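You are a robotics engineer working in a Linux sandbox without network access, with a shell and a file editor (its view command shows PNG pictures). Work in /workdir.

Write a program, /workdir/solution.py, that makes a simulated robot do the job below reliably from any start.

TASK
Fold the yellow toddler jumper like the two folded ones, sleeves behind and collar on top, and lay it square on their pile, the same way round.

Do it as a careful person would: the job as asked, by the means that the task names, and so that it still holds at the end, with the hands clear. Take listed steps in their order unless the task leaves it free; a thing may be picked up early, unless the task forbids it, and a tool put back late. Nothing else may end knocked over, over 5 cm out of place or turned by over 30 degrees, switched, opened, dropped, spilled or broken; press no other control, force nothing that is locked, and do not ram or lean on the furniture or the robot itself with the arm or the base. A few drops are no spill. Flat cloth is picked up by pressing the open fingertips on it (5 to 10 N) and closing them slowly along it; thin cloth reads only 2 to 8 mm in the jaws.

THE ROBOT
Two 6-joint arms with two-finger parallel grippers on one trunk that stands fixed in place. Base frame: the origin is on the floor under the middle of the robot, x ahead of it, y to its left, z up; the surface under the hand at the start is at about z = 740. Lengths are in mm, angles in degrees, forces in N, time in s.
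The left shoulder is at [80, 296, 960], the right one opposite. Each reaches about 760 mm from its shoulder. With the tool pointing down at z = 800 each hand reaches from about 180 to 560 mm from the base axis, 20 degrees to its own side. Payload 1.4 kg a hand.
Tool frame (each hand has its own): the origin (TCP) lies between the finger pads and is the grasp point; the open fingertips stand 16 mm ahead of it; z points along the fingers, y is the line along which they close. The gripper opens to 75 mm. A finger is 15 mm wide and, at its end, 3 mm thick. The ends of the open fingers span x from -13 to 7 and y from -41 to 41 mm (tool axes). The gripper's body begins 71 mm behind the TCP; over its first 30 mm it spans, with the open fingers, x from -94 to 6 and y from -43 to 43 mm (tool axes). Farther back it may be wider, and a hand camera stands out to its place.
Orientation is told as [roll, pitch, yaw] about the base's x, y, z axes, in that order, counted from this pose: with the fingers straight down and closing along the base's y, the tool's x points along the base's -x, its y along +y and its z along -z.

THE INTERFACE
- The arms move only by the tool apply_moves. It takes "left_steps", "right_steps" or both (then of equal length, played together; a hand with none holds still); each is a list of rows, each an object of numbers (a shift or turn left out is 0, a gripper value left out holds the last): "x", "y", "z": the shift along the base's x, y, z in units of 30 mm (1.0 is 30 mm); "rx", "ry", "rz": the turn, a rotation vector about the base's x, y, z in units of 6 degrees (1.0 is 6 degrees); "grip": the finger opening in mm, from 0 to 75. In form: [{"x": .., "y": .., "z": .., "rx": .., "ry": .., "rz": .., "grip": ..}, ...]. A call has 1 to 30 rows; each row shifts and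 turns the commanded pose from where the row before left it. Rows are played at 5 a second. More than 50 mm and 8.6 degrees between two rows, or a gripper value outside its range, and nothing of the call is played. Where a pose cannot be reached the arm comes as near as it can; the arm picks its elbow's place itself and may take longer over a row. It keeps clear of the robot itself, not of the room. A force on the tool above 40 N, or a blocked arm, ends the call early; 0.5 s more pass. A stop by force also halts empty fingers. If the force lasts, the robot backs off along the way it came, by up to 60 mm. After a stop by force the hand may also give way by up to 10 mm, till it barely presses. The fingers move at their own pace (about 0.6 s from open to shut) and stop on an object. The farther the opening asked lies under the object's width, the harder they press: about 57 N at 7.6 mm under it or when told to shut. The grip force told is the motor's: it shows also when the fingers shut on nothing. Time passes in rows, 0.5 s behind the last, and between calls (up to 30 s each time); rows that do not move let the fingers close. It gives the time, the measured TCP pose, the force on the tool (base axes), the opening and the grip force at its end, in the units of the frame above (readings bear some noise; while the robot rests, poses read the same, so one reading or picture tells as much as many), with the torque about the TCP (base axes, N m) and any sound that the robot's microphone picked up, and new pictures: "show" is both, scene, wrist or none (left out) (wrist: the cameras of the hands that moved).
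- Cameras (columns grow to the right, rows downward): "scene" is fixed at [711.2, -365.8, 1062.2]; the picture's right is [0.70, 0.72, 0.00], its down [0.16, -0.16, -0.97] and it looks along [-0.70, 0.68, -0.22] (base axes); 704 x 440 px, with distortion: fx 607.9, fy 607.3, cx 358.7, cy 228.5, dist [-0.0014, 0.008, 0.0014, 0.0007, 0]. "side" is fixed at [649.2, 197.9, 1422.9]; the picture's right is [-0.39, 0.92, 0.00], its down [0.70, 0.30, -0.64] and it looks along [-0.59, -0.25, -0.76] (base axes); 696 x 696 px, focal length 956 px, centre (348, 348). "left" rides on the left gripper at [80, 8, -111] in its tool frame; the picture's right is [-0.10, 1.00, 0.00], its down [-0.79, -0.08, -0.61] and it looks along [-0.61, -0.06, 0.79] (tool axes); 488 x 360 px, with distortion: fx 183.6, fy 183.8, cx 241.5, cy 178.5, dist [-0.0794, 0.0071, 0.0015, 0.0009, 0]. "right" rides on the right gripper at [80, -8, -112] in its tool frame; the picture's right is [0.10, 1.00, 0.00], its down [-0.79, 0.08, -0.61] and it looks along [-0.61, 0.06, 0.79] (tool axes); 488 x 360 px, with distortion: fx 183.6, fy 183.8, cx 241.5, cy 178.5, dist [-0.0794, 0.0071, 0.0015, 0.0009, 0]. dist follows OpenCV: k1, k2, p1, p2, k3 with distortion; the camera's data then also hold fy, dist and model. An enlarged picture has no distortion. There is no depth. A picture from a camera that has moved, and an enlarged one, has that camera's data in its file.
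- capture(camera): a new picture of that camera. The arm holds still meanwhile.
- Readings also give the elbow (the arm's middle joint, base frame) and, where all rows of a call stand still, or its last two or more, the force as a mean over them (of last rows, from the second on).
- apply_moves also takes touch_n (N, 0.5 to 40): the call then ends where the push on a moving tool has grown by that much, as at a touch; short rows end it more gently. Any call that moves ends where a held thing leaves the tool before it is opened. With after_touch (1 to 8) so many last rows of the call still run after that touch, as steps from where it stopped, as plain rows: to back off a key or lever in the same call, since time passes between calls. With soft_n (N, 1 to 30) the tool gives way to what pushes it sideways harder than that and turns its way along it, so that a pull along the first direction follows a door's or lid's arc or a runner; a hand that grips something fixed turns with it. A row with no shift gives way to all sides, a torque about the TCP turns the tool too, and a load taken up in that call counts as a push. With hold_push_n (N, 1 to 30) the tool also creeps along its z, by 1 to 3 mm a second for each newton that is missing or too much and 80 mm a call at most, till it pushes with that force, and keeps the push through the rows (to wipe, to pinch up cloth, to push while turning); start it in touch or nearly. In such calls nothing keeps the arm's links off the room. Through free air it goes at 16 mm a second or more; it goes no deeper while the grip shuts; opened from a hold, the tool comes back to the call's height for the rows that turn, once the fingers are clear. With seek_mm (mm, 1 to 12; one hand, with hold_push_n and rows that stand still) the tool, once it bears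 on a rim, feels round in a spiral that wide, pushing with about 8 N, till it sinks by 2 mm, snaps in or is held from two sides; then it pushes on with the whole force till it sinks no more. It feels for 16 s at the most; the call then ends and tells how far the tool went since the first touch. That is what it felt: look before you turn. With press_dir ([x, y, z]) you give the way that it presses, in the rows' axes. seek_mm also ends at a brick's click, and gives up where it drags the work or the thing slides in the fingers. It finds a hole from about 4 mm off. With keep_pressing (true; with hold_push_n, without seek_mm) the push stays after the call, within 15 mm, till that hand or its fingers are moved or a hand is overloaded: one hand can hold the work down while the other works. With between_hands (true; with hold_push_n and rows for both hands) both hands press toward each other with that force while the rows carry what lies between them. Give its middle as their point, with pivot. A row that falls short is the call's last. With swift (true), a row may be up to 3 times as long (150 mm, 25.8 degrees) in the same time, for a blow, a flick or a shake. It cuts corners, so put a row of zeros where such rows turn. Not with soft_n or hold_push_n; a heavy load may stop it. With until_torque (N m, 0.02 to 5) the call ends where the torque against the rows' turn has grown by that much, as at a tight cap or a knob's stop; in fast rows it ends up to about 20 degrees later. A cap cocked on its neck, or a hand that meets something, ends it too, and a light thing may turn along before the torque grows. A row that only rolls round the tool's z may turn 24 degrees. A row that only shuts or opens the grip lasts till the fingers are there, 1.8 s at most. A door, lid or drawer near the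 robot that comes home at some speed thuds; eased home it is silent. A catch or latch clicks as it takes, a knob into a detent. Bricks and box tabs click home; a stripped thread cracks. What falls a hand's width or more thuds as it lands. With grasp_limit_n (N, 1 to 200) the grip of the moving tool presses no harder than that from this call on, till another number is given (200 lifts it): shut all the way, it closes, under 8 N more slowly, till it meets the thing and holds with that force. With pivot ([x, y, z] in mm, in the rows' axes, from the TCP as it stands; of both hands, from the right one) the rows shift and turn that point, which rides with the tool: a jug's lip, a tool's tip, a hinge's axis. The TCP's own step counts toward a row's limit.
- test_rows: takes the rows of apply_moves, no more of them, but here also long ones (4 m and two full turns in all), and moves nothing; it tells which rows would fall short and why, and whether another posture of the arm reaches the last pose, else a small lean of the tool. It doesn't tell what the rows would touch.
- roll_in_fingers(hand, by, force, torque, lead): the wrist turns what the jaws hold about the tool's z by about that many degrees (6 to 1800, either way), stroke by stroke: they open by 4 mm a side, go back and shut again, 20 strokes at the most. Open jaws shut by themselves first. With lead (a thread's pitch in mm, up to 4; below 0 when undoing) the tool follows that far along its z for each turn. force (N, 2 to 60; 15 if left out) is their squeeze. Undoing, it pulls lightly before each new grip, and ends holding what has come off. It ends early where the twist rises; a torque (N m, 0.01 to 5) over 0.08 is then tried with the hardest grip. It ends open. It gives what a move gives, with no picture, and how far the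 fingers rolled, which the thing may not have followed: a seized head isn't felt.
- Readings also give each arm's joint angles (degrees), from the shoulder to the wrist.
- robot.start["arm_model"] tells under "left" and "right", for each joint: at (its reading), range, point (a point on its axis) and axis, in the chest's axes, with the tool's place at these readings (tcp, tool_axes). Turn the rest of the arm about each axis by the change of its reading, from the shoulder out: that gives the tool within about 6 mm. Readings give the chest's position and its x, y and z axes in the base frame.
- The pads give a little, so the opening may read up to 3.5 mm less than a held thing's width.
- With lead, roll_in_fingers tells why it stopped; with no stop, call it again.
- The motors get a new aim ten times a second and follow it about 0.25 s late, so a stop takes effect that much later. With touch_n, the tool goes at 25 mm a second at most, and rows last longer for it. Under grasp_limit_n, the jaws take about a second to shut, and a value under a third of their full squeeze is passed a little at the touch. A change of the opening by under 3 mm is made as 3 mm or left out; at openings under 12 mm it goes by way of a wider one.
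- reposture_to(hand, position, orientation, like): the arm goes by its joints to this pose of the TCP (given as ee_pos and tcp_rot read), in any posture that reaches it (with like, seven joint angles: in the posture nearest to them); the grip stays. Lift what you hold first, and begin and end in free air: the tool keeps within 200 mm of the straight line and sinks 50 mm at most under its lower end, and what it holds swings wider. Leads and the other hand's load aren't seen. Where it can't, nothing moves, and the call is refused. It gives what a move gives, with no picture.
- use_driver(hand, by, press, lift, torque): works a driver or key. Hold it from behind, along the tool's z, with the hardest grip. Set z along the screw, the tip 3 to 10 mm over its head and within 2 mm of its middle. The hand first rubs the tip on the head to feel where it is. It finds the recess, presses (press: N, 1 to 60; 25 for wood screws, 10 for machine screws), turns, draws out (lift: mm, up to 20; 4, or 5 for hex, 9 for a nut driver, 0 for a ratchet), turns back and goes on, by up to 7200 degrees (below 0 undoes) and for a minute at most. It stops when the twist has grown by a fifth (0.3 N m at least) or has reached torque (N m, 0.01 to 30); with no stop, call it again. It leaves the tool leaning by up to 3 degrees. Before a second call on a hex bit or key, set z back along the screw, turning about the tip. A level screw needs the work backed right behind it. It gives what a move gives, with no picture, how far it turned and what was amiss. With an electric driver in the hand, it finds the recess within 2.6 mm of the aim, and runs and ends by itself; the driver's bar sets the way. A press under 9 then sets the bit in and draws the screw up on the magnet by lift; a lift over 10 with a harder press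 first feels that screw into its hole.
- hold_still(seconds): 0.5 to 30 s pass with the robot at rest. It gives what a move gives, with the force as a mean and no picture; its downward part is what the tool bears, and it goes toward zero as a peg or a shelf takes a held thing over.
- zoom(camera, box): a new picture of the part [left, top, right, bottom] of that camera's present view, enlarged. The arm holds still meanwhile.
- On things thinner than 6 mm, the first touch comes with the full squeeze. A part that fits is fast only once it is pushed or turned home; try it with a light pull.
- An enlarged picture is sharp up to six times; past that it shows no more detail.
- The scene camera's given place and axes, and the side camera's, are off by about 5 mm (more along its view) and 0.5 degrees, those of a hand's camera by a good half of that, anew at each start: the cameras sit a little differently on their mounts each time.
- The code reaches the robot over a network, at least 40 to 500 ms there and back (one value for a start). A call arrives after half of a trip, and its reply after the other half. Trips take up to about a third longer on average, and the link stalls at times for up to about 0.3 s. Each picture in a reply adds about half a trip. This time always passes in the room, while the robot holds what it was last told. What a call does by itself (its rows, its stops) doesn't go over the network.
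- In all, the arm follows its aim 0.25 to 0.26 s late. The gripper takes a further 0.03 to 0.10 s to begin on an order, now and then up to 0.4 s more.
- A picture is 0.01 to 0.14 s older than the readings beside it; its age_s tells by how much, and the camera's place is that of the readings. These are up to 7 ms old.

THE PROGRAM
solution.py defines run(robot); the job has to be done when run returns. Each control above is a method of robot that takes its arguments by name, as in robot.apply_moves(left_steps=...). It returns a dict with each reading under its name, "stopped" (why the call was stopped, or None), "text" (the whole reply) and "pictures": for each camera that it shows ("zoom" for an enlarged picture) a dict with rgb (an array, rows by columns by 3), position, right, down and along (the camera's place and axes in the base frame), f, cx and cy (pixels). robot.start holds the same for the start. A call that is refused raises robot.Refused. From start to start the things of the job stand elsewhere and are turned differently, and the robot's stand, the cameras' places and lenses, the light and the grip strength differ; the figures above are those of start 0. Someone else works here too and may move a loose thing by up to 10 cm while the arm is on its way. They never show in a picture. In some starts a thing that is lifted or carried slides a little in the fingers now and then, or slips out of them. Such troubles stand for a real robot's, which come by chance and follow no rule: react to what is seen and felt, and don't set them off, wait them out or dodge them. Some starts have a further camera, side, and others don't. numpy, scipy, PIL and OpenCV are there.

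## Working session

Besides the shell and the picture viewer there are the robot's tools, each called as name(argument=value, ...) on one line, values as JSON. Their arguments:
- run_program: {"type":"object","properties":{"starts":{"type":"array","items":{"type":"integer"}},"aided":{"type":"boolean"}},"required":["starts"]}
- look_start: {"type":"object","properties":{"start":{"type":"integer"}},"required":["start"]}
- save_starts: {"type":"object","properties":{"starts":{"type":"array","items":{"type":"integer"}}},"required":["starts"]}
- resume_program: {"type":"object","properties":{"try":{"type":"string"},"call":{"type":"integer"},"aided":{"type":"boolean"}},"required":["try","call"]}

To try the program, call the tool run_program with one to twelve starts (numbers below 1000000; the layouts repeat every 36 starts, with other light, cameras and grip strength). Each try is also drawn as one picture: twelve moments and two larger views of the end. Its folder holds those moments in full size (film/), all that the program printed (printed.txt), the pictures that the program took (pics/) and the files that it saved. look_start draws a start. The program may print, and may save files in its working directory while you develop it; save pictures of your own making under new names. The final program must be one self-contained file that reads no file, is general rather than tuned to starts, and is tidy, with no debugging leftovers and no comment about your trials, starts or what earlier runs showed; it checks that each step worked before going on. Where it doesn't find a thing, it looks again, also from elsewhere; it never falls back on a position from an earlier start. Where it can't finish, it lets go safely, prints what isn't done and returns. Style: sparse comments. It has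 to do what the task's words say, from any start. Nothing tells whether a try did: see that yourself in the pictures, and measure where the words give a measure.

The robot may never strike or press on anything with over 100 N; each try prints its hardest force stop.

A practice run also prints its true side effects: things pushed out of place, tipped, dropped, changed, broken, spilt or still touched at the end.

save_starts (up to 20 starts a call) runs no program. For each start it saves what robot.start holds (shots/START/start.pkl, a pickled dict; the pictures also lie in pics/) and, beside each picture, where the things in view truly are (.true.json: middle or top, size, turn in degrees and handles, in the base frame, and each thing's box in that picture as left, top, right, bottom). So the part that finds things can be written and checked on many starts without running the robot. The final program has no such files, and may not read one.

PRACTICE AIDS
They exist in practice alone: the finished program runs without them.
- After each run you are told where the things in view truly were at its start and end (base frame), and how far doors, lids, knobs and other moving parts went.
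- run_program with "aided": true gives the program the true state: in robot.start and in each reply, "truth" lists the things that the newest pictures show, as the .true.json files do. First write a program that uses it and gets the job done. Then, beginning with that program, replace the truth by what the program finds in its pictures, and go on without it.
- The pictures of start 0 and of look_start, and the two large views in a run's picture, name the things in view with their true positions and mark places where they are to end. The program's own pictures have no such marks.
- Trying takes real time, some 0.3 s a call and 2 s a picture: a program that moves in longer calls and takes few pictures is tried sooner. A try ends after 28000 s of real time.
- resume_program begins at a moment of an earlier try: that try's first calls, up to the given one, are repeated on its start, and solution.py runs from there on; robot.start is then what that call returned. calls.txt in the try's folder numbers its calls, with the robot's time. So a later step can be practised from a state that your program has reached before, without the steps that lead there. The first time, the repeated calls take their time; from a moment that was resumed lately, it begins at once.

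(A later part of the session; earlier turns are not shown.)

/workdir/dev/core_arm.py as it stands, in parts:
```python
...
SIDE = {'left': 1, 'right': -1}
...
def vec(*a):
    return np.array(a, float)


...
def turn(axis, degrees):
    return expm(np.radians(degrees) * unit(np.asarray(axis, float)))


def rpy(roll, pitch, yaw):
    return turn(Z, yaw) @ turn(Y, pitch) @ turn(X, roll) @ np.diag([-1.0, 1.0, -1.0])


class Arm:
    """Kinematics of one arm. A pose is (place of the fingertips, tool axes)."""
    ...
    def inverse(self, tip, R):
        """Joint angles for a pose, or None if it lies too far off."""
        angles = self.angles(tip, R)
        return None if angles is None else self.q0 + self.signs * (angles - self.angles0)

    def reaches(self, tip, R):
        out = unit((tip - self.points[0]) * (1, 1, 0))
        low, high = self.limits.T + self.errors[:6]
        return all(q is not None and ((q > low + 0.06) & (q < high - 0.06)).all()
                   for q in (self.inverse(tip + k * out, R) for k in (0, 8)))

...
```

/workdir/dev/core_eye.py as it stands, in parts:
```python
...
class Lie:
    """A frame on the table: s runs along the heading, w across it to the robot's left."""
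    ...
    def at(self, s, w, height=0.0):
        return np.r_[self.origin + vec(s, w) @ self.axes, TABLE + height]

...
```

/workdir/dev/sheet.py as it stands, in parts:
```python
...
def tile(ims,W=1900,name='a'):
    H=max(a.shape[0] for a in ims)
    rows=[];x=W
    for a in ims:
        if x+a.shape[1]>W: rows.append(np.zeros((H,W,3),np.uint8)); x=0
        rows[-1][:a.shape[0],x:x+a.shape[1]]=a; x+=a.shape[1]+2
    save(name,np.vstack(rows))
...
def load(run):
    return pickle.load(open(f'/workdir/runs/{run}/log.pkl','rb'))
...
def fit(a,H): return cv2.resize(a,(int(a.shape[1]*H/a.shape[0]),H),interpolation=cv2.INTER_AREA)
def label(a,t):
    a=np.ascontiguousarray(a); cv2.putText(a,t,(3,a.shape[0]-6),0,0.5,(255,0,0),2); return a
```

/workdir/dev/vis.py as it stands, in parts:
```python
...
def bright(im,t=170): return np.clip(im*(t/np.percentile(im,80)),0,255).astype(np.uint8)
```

View /workdir/v/a.png

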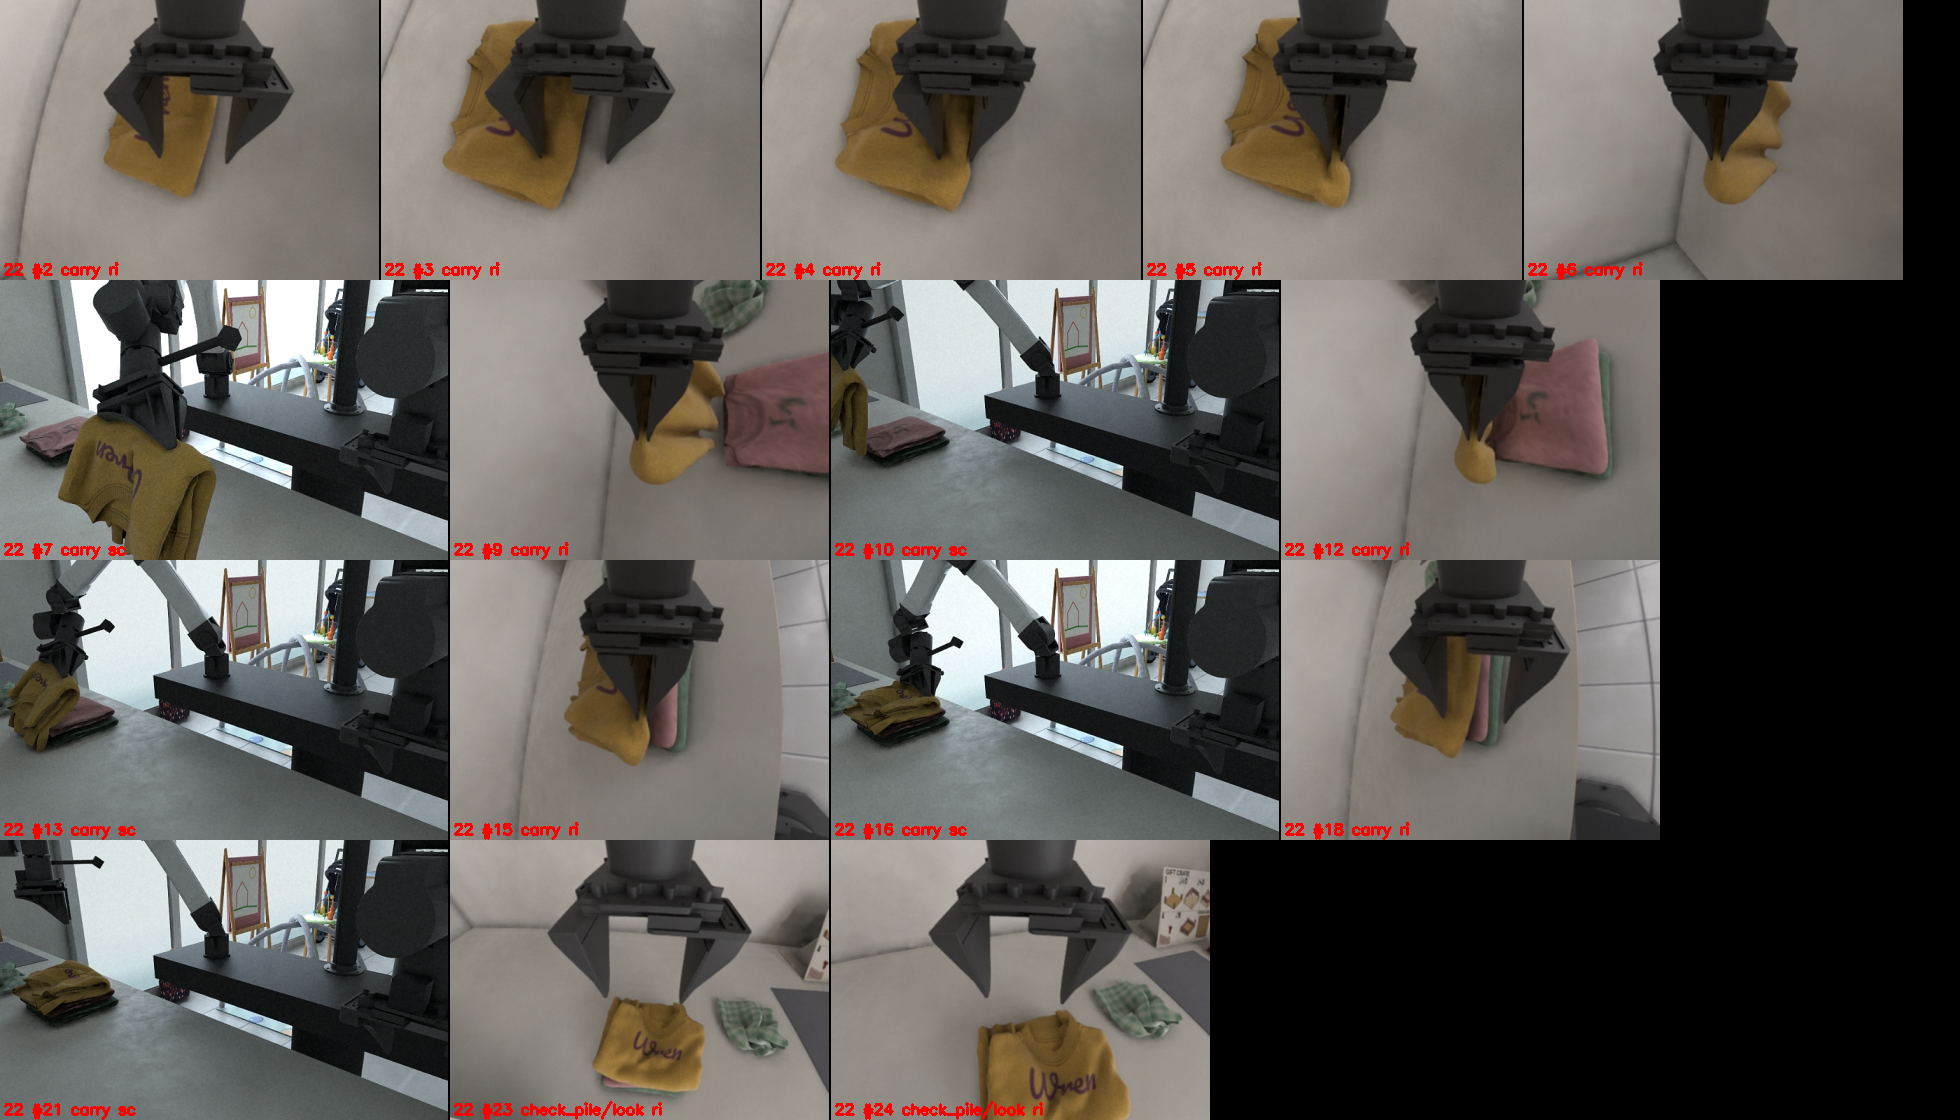

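```bash
cd /workdir/dev; cat > crop.py <<'E'
"""crop.py RUN H i:cam:l,t,r,b ..."""
import sys
from sheet import *
st,log=load(sys.argv[1]); ims=[]
for a in sys.argv[3:]:
    i,cam,box=a.split(':'); box=[int(v) for v in box.split(',')]
    a=bright(log[int(i)-1][1]['pictures'][cam]['rgb'],150)[box[1]:box[3],box[0]:box[2]]
    if cam in('right','left'): a=a[::-1,::-1]
    ims.append(label(fit(a,int(sys.argv[2])),f'#{i}'))
tile(ims,1990)
E
python3 crop.py 024_start22 440 7:scene:60,130,380,440 10:scene:0,110,200,320 13:scene:0,120,220,330 16:scene:0,150,220,320 21:scene:0,160,220,320 23:right:130,0,330,170 24:right:80,0,330,170; cp ../v/a.png ../v/c.png
```

```text
(no output)
```

View /workdir/v/c.png

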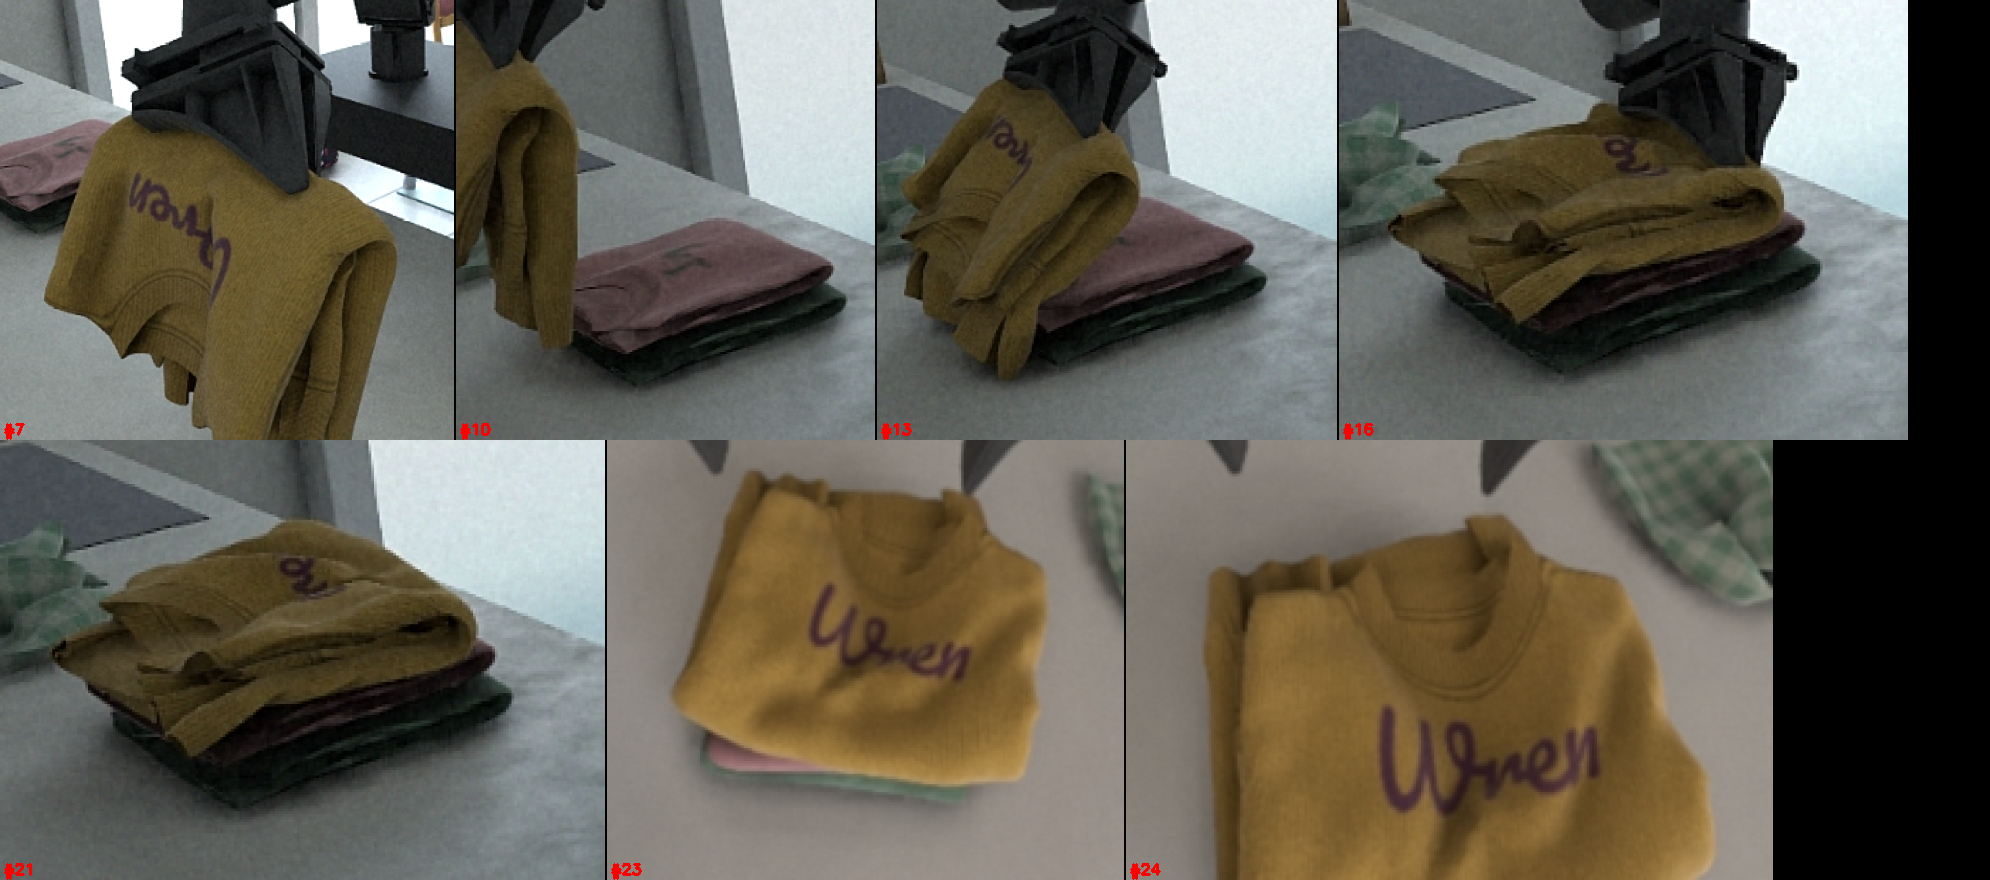

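View /workdir/v/b.png

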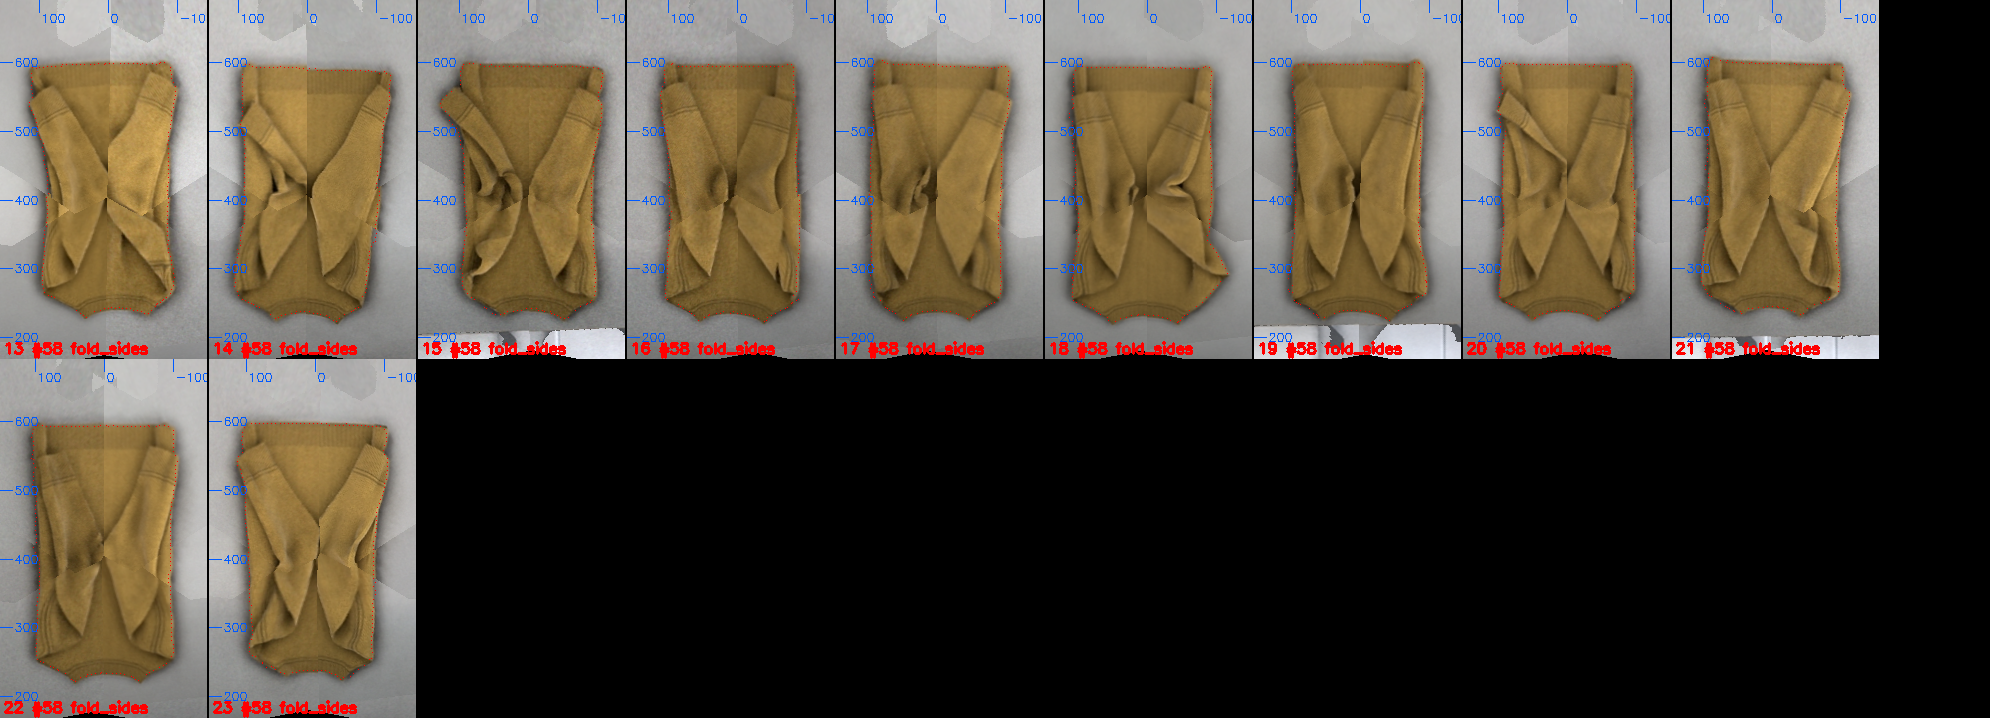

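```bash
cd /workdir/dev; for s in 13 14 15 17 20 22; do grep "turn in\|widths" ../runs/018_start$s/log.txt | cut -c6- ; done; python3 - <<'E'
from sheet import *
ims=[]
for s in (14,15,17,20,22,13):
    st,log=load(f'018_start{s}')
    k=[(i,r) for i,(t,r,e) in enumerate(log,1) if t=='fold_sides/turn_in/pinch' and r.get('pictures')][:2]
    for i,r in k:
        for cam,p in r['pictures'].items():
            ims.append(label(fit(bright(p['rgb'],150)[::-1,::-1][90:],300),f'{s} #{i} {cam}'))
tile(ims,1990)
E
```

```text
widths [[159, 177, 201, 207, 185, 175, 131], [150, 162, 182, 186, 162, 148, 128]]
turn in left [178. 207. 173.  11.] 3.6 0
turn in right [178. 189. 173.  17.] 4.1 0
widths [[93, 93, 87, 91, 105, 109, 111], [98, 90, 90, 90, 94, 102, 94]]
turn in left [290. 114. 290.  71.] 2.8 0
widths [[93, 91, 83, 83, 77, 77, 85], [97, 92, 92, 92, 94, 102, 94]]
widths [[162, 186, 208, 211, 192, 177, 131], [153, 169, 195, 194, 164, 146, 118]]
turn in left [178. 214. 173.  10.] 3.8 0
turn in right [178. 199. 173.  14.] 3.8 0
widths [[104, 100, 94, 96, 102, 104, 105], [91, 91, 101, 100, 105, 110, 110]]
turn in left [280. 107. 280.  78.] 3.4 0
turn in right [320. 112. 320.  73.] 6.5 0
widths [[102, 100, 96, 96, 98, 100, 101], [92, 93, 101, 100, 107, 100, 92]]
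widths [[145, 163, 178, 185, 165, 146, 134], [162, 177, 199, 192, 166, 149, 129]]
turn in left [178. 184. 173.  18.] 3.6 0
turn in right [178. 200. 173.  14.] 3.3 0
widths [[97, 95, 92, 97, 105, 126, 96], [96, 93, 91, 94, 104, 105, 109]]
turn in left [300. 129. 300.  56.] 3.6 0
turn in right [340. 110. 340.  75.] 3.9 0
widths [[97, 95, 94, 95, 99, 94, 88], [96, 95, 93, 96, 96, 97, 93]]
widths [[157, 174, 197, 197, 168, 151, 127], [162, 179, 200, 202, 175, 156, 128]]
turn in left [178. 199. 173.   6.] 4.3 0
turn in right [178. 205. 173.   4.] 2.6 0
widths [[95, 98, 95, 97, 94, 95, 93], [96, 93, 92, 94, 95, 104, 104]]
widths [[150, 171, 189, 195, 167, 149, 119], [161, 170, 194, 188, 170, 158, 130]]
turn in left [178. 193. 173.  12.] 4.8 0
turn in right [178. 197. 173.  11.] 3.2 0
widths [[94, 91, 91, 91, 89, 97, 93], [101, 98, 102, 98, 96, 96, 98]]
widths [[161, 182, 204, 208, 187, 171, 131], [150, 173, 189, 193, 174, 160, 120]]
turn in left [178. 210. 173.   6.] 3.6 0
turn in right [178. 194. 173.  12.] 3.9 0
widths [[105, 102, 100, 102, 103, 105, 107], [94, 91, 93, 91, 96, 102, 98]]
turn in left [320. 107. 320.  78.] 4.4 0
widths [[105, 104, 100, 104, 99, 95, 95], [94, 93, 93, 91, 94, 98, 92]]
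```

View /workdir/v/a.png

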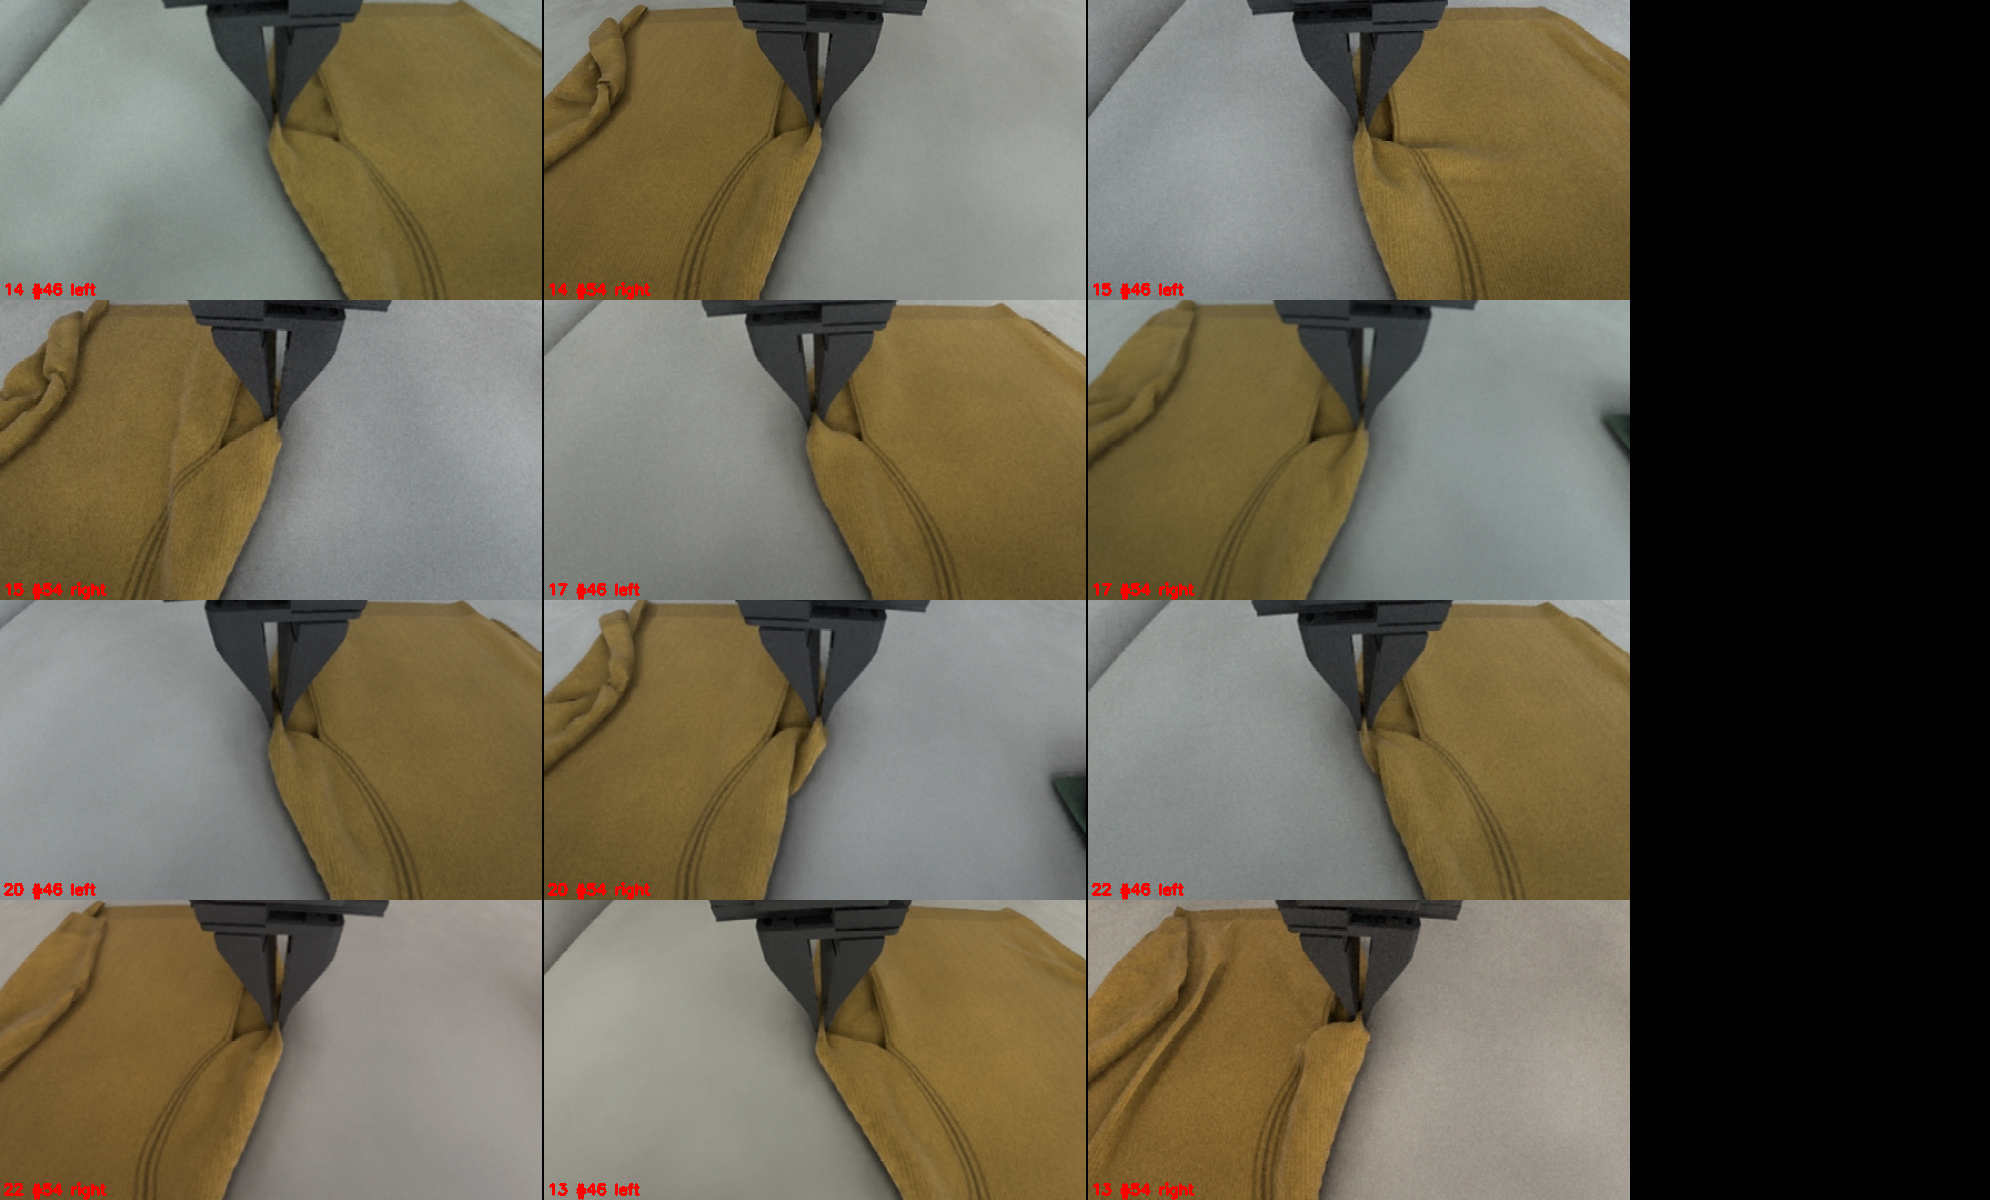

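```bash
cd /workdir/dev; cat > t16.py <<'E'
import pickle
exec(open('core_arm.py').read())
st=pickle.load(open('/workdir/shots/0/start.pkl','rb'))
arms={h:Arm(st['arm_model'][h],np.array(st['chest position'])) for h in SIDE}
def rng(h,p,Rf):
    ok=[s for s in range(-60,86,5) if arms[h].reaches(vec(*p),Rf(s))]
    return f'{ok[0]:3d}..{ok[-1]:3d}' if ok else '   -    '
for y in (0,-35,-65):
  for h,g in SIDE.items():
    for w,z in ((-5,757),(-45,790)):
      print(y,h,w,[(roll,rng(h,(415,y+g*w,z),lambda s:turn(Y,-s)@turn(X,g*roll)@rpy(0,0,0))) for roll in (0,20,30,40,50)])
print('opposite hand')
for y in (0,-65):
  for h,g in SIDE.items():
      print(y,h,[(roll,rng(h,(420,y-g*190,742),lambda s:turn(Y,-s)@turn(X,-g*roll)@rpy(0,0,0))) for roll in (0,10,20)])
print('clamp')
for y in (-20,-35,-50,-65):
    print(y,[(yaw,x,rng('right',(x,y+52,745),lambda s:turn(Z,yaw)@turn(Y,-s)@turn(X,32)@rpy(0,0,-90))) for x in (440,470) for yaw in (-3,0,3,6)])
E
python3 t16.py
```

```text
0 left -5 [(0, ' -5.. 80'), (20, ' 15.. 85'), (30, ' 30.. 80'), (40, '   -    '), (50, '   -    ')]
0 left -45 [(0, '  5.. 85'), (20, ' 25.. 85'), (30, ' 50.. 75'), (40, '   -    '), (50, '   -    ')]
0 right -5 [(0, ' -5.. 80'), (20, ' 15.. 85'), (30, ' 30.. 80'), (40, '   -    '), (50, '   -    ')]
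0 right -45 [(0, '  5.. 85'), (20, ' 25.. 85'), (30, ' 50.. 75'), (40, '   -    '), (50, '   -    ')]
-35 left -5 [(0, '  0.. 85'), (20, ' 25.. 85'), (30, ' 45.. 80'), (40, '   -    '), (50, '   -    ')]
-35 left -45 [(0, ' 10.. 85'), (20, ' 40.. 85'), (30, '   -    '), (40, '   -    '), (50, '   -    ')]
-35 right -5 [(0, '-10.. 80'), (20, '  5.. 85'), (30, ' 20.. 80'), (40, ' 40.. 70'), (50, '   -    ')]
-35 right -45 [(0, '  0.. 85'), (20, ' 15.. 85'), (30, ' 35.. 80'), (40, '   -    '), (50, '   -    ')]
-65 left -5 [(0, ' 10.. 85'), (20, ' 35.. 85'), (30, '   -    '), (40, '   -    '), (50, '   -    ')]
-65 left -45 [(0, ' 20.. 85'), (20, ' 55.. 80'), (30, '   -    '), (40, '   -    '), (50, '   -    ')]
-65 right -5 [(0, '-15.. 75'), (20, '  0.. 85'), (30, ' 10.. 80'), (40, ' 25.. 70'), (50, '   -    ')]
-65 right -45 [(0, ' -5.. 80'), (20, ' 10.. 85'), (30, ' 25.. 80'), (40, ' 50.. 60'), (50, '   -    ')]
opposite hand
0 left [(0, ' 45.. 85'), (10, ' 30.. 85'), (20, ' 15.. 85')]
0 right [(0, ' 45.. 85'), (10, ' 30.. 85'), (20, ' 15.. 85')]
-65 left [(0, '   -    '), (10, ' 55.. 85'), (20, ' 40.. 85')]
-65 right [(0, ' 20.. 85'), (10, ' 10.. 85'), (20, '  0.. 85')]
clamp
-20 [(-3, 440, ' 50.. 65'), (0, 440, ' 45.. 65'), (3, 440, ' 35.. 65'), (6, 440, '-25.. 65'), (-3, 470, ' 50.. 70'), (0, 470, ' 40.. 70'), (3, 470, ' 30.. 70'), (6, 470, '-20.. 70')]
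-35 [(-3, 440, ' 50.. 65'), (0, 440, ' 40.. 65'), (3, 440, '-30.. 65'), (6, 440, '-30.. 65'), (-3, 470, ' 45.. 65'), (0, 470, ' 35.. 65'), (3, 470, '-25.. 65'), (6, 470, '-20.. 70')]
-50 [(-3, 440, ' 45.. 60'), (0, 440, '-35.. 60'), (3, 440, '-30.. 60'), (6, 440, '-30.. 65'), (-3, 470, ' 40.. 65'), (0, 470, '-25.. 65'), (3, 470, '-25.. 65'), (6, 470, '-20.. 65')]
-65 [(-3, 440, '-40.. 60'), (0, 440, '-35.. 60'), (3, 440, '-30.. 60'), (6, 440, '-30.. 60'), (-3, 470, '-30.. 65'), (0, 470, '-30.. 65'), (3, 470, '-25.. 65'), (6, 470, '-20.. 65')]
```

```bash
cd /workdir/dev; cat > t16.py <<'E'
import pickle
exec(open('core_arm.py').read()+open('core_eye.py').read())
st=pickle.load(open('/workdir/shots/0/start.pkl','rb'))
arms={h:Arm(st['arm_model'][h],np.array(st['chest position'])) for h in SIDE}
def lo(h,p,Rf,a=-40):
    ok=[s for s in range(a,86,2) if arms[h].reaches(vec(*p),Rf(s))]
    return ok[0] if ok else None
for y,hd in ((0,0),(30,15),(0,11),(-30,7),(-65,2)):
  f=Lie(430,y,hd); f=Lie(*f.at(-187,0)[:2],hd)
  print('y',y,'heading',hd,'collar',f.at(0,0)[:2].round())
  for h,g in SIDE.items():
    print('  side',h,[(w,roll,lo(h,f.at(173,g*w,z),lambda s:turn(Y,-s)@turn(Z,hd)@turn(X,g*roll)@rpy(0,0,0))) for w,z in ((0,17),(-35,30)) for roll in (0,10,20)],
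      'H1',lo(h,f.at(30,g*70,1),lambda s:turn(Z,hd)@rpy(0,-s,-g*88)),lo(h,f.at(355,g*70,30),lambda s:turn(Z,hd)@rpy(0,-s,-g*80)), 'flip',lo(h,f.at(470,g*122,390),lambda s:turn(Z,hd)@rpy(0,-s,-g*65)),lo(h,f.at(10,g*122,22),lambda s:turn(Z,hd)@rpy(0,-s,-g*88)))
  R=turn(Z,hd)@turn(Y,-8)@turn(X,32)@rpy(0,0,-90)
  print('  clamp roll',[np.degrees(arms['right'].inverse(f.at(s,52,5),R))[5].round(1) for s in (195,225)])
E
python3 t16.py
```

```text
y 0 heading 0 collar [243.   0.]
  side left [(0, 0, -6), (0, 10, 2), (0, 20, 12), (-35, 0, 0), (-35, 10, 10), (-35, 20, 22)] H1 -40 36 flip None -40
  side right [(0, 0, -6), (0, 10, 2), (0, 20, 12), (-35, 0, 0), (-35, 10, 8), (-35, 20, 20)] H1 -40 36 flip None -40
  clamp roll [np.float64(124.2), np.float64(122.2)]
y 30 heading 15 collar [249. -18.]
  side left [(0, 0, -12), (0, 10, -2), (0, 20, 8), (-35, 0, -4), (-35, 10, 6), (-35, 20, 18)] H1 -34 14 flip 76 -40
  side right [(0, 0, 0), (0, 10, 6), (0, 20, 14), (-35, 0, 4), (-35, 10, 12), (-35, 20, 24)] H1 -40 84 flip None -40
  clamp roll [np.float64(110.6), np.float64(109.4)]
y 0 heading 11 collar [246. -36.]
  side left [(0, 0, -8), (0, 10, 2), (0, 20, 14), (-35, 0, 0), (-35, 10, 10), (-35, 20, 24)] H1 -32 22 flip 80 -40
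  side right [(0, 0, -6), (0, 10, 0), (0, 20, 8), (-35, 0, -2), (-35, 10, 6), (-35, 20, 16)] H1 -40 72 flip None -40
  clamp roll [np.float64(111.7), np.float64(110.4)]
y -30 heading 7 collar [244. -53.]
  side left [(0, 0, -2), (0, 10, 8), (0, 20, 20), (-35, 0, 6), (-35, 10, 18), (-35, 20, 32)] H1 -30 30 flip None -40
  side right [(0, 0, -10), (0, 10, -4), (0, 20, 2), (-35, 0, -6), (-35, 10, 2), (-35, 20, 10)] H1 -40 52 flip None -40
  clamp roll [np.float64(112.6), np.float64(111.2)]
y -65 heading 2 collar [243. -72.]
  side left [(0, 0, 6), (0, 10, 16), (0, 20, 32), (-35, 0, 14), (-35, 10, 28), (-35, 20, 48)] H1 -26 40 flip None -36
  side right [(0, 0, -14), (0, 10, -8), (0, 20, -2), (-35, 0, -10), (-35, 10, -4), (-35, 20, 4)] H1 -40 34 flip None -40
  clamp roll [np.float64(113.6), np.float64(112.1)]
```

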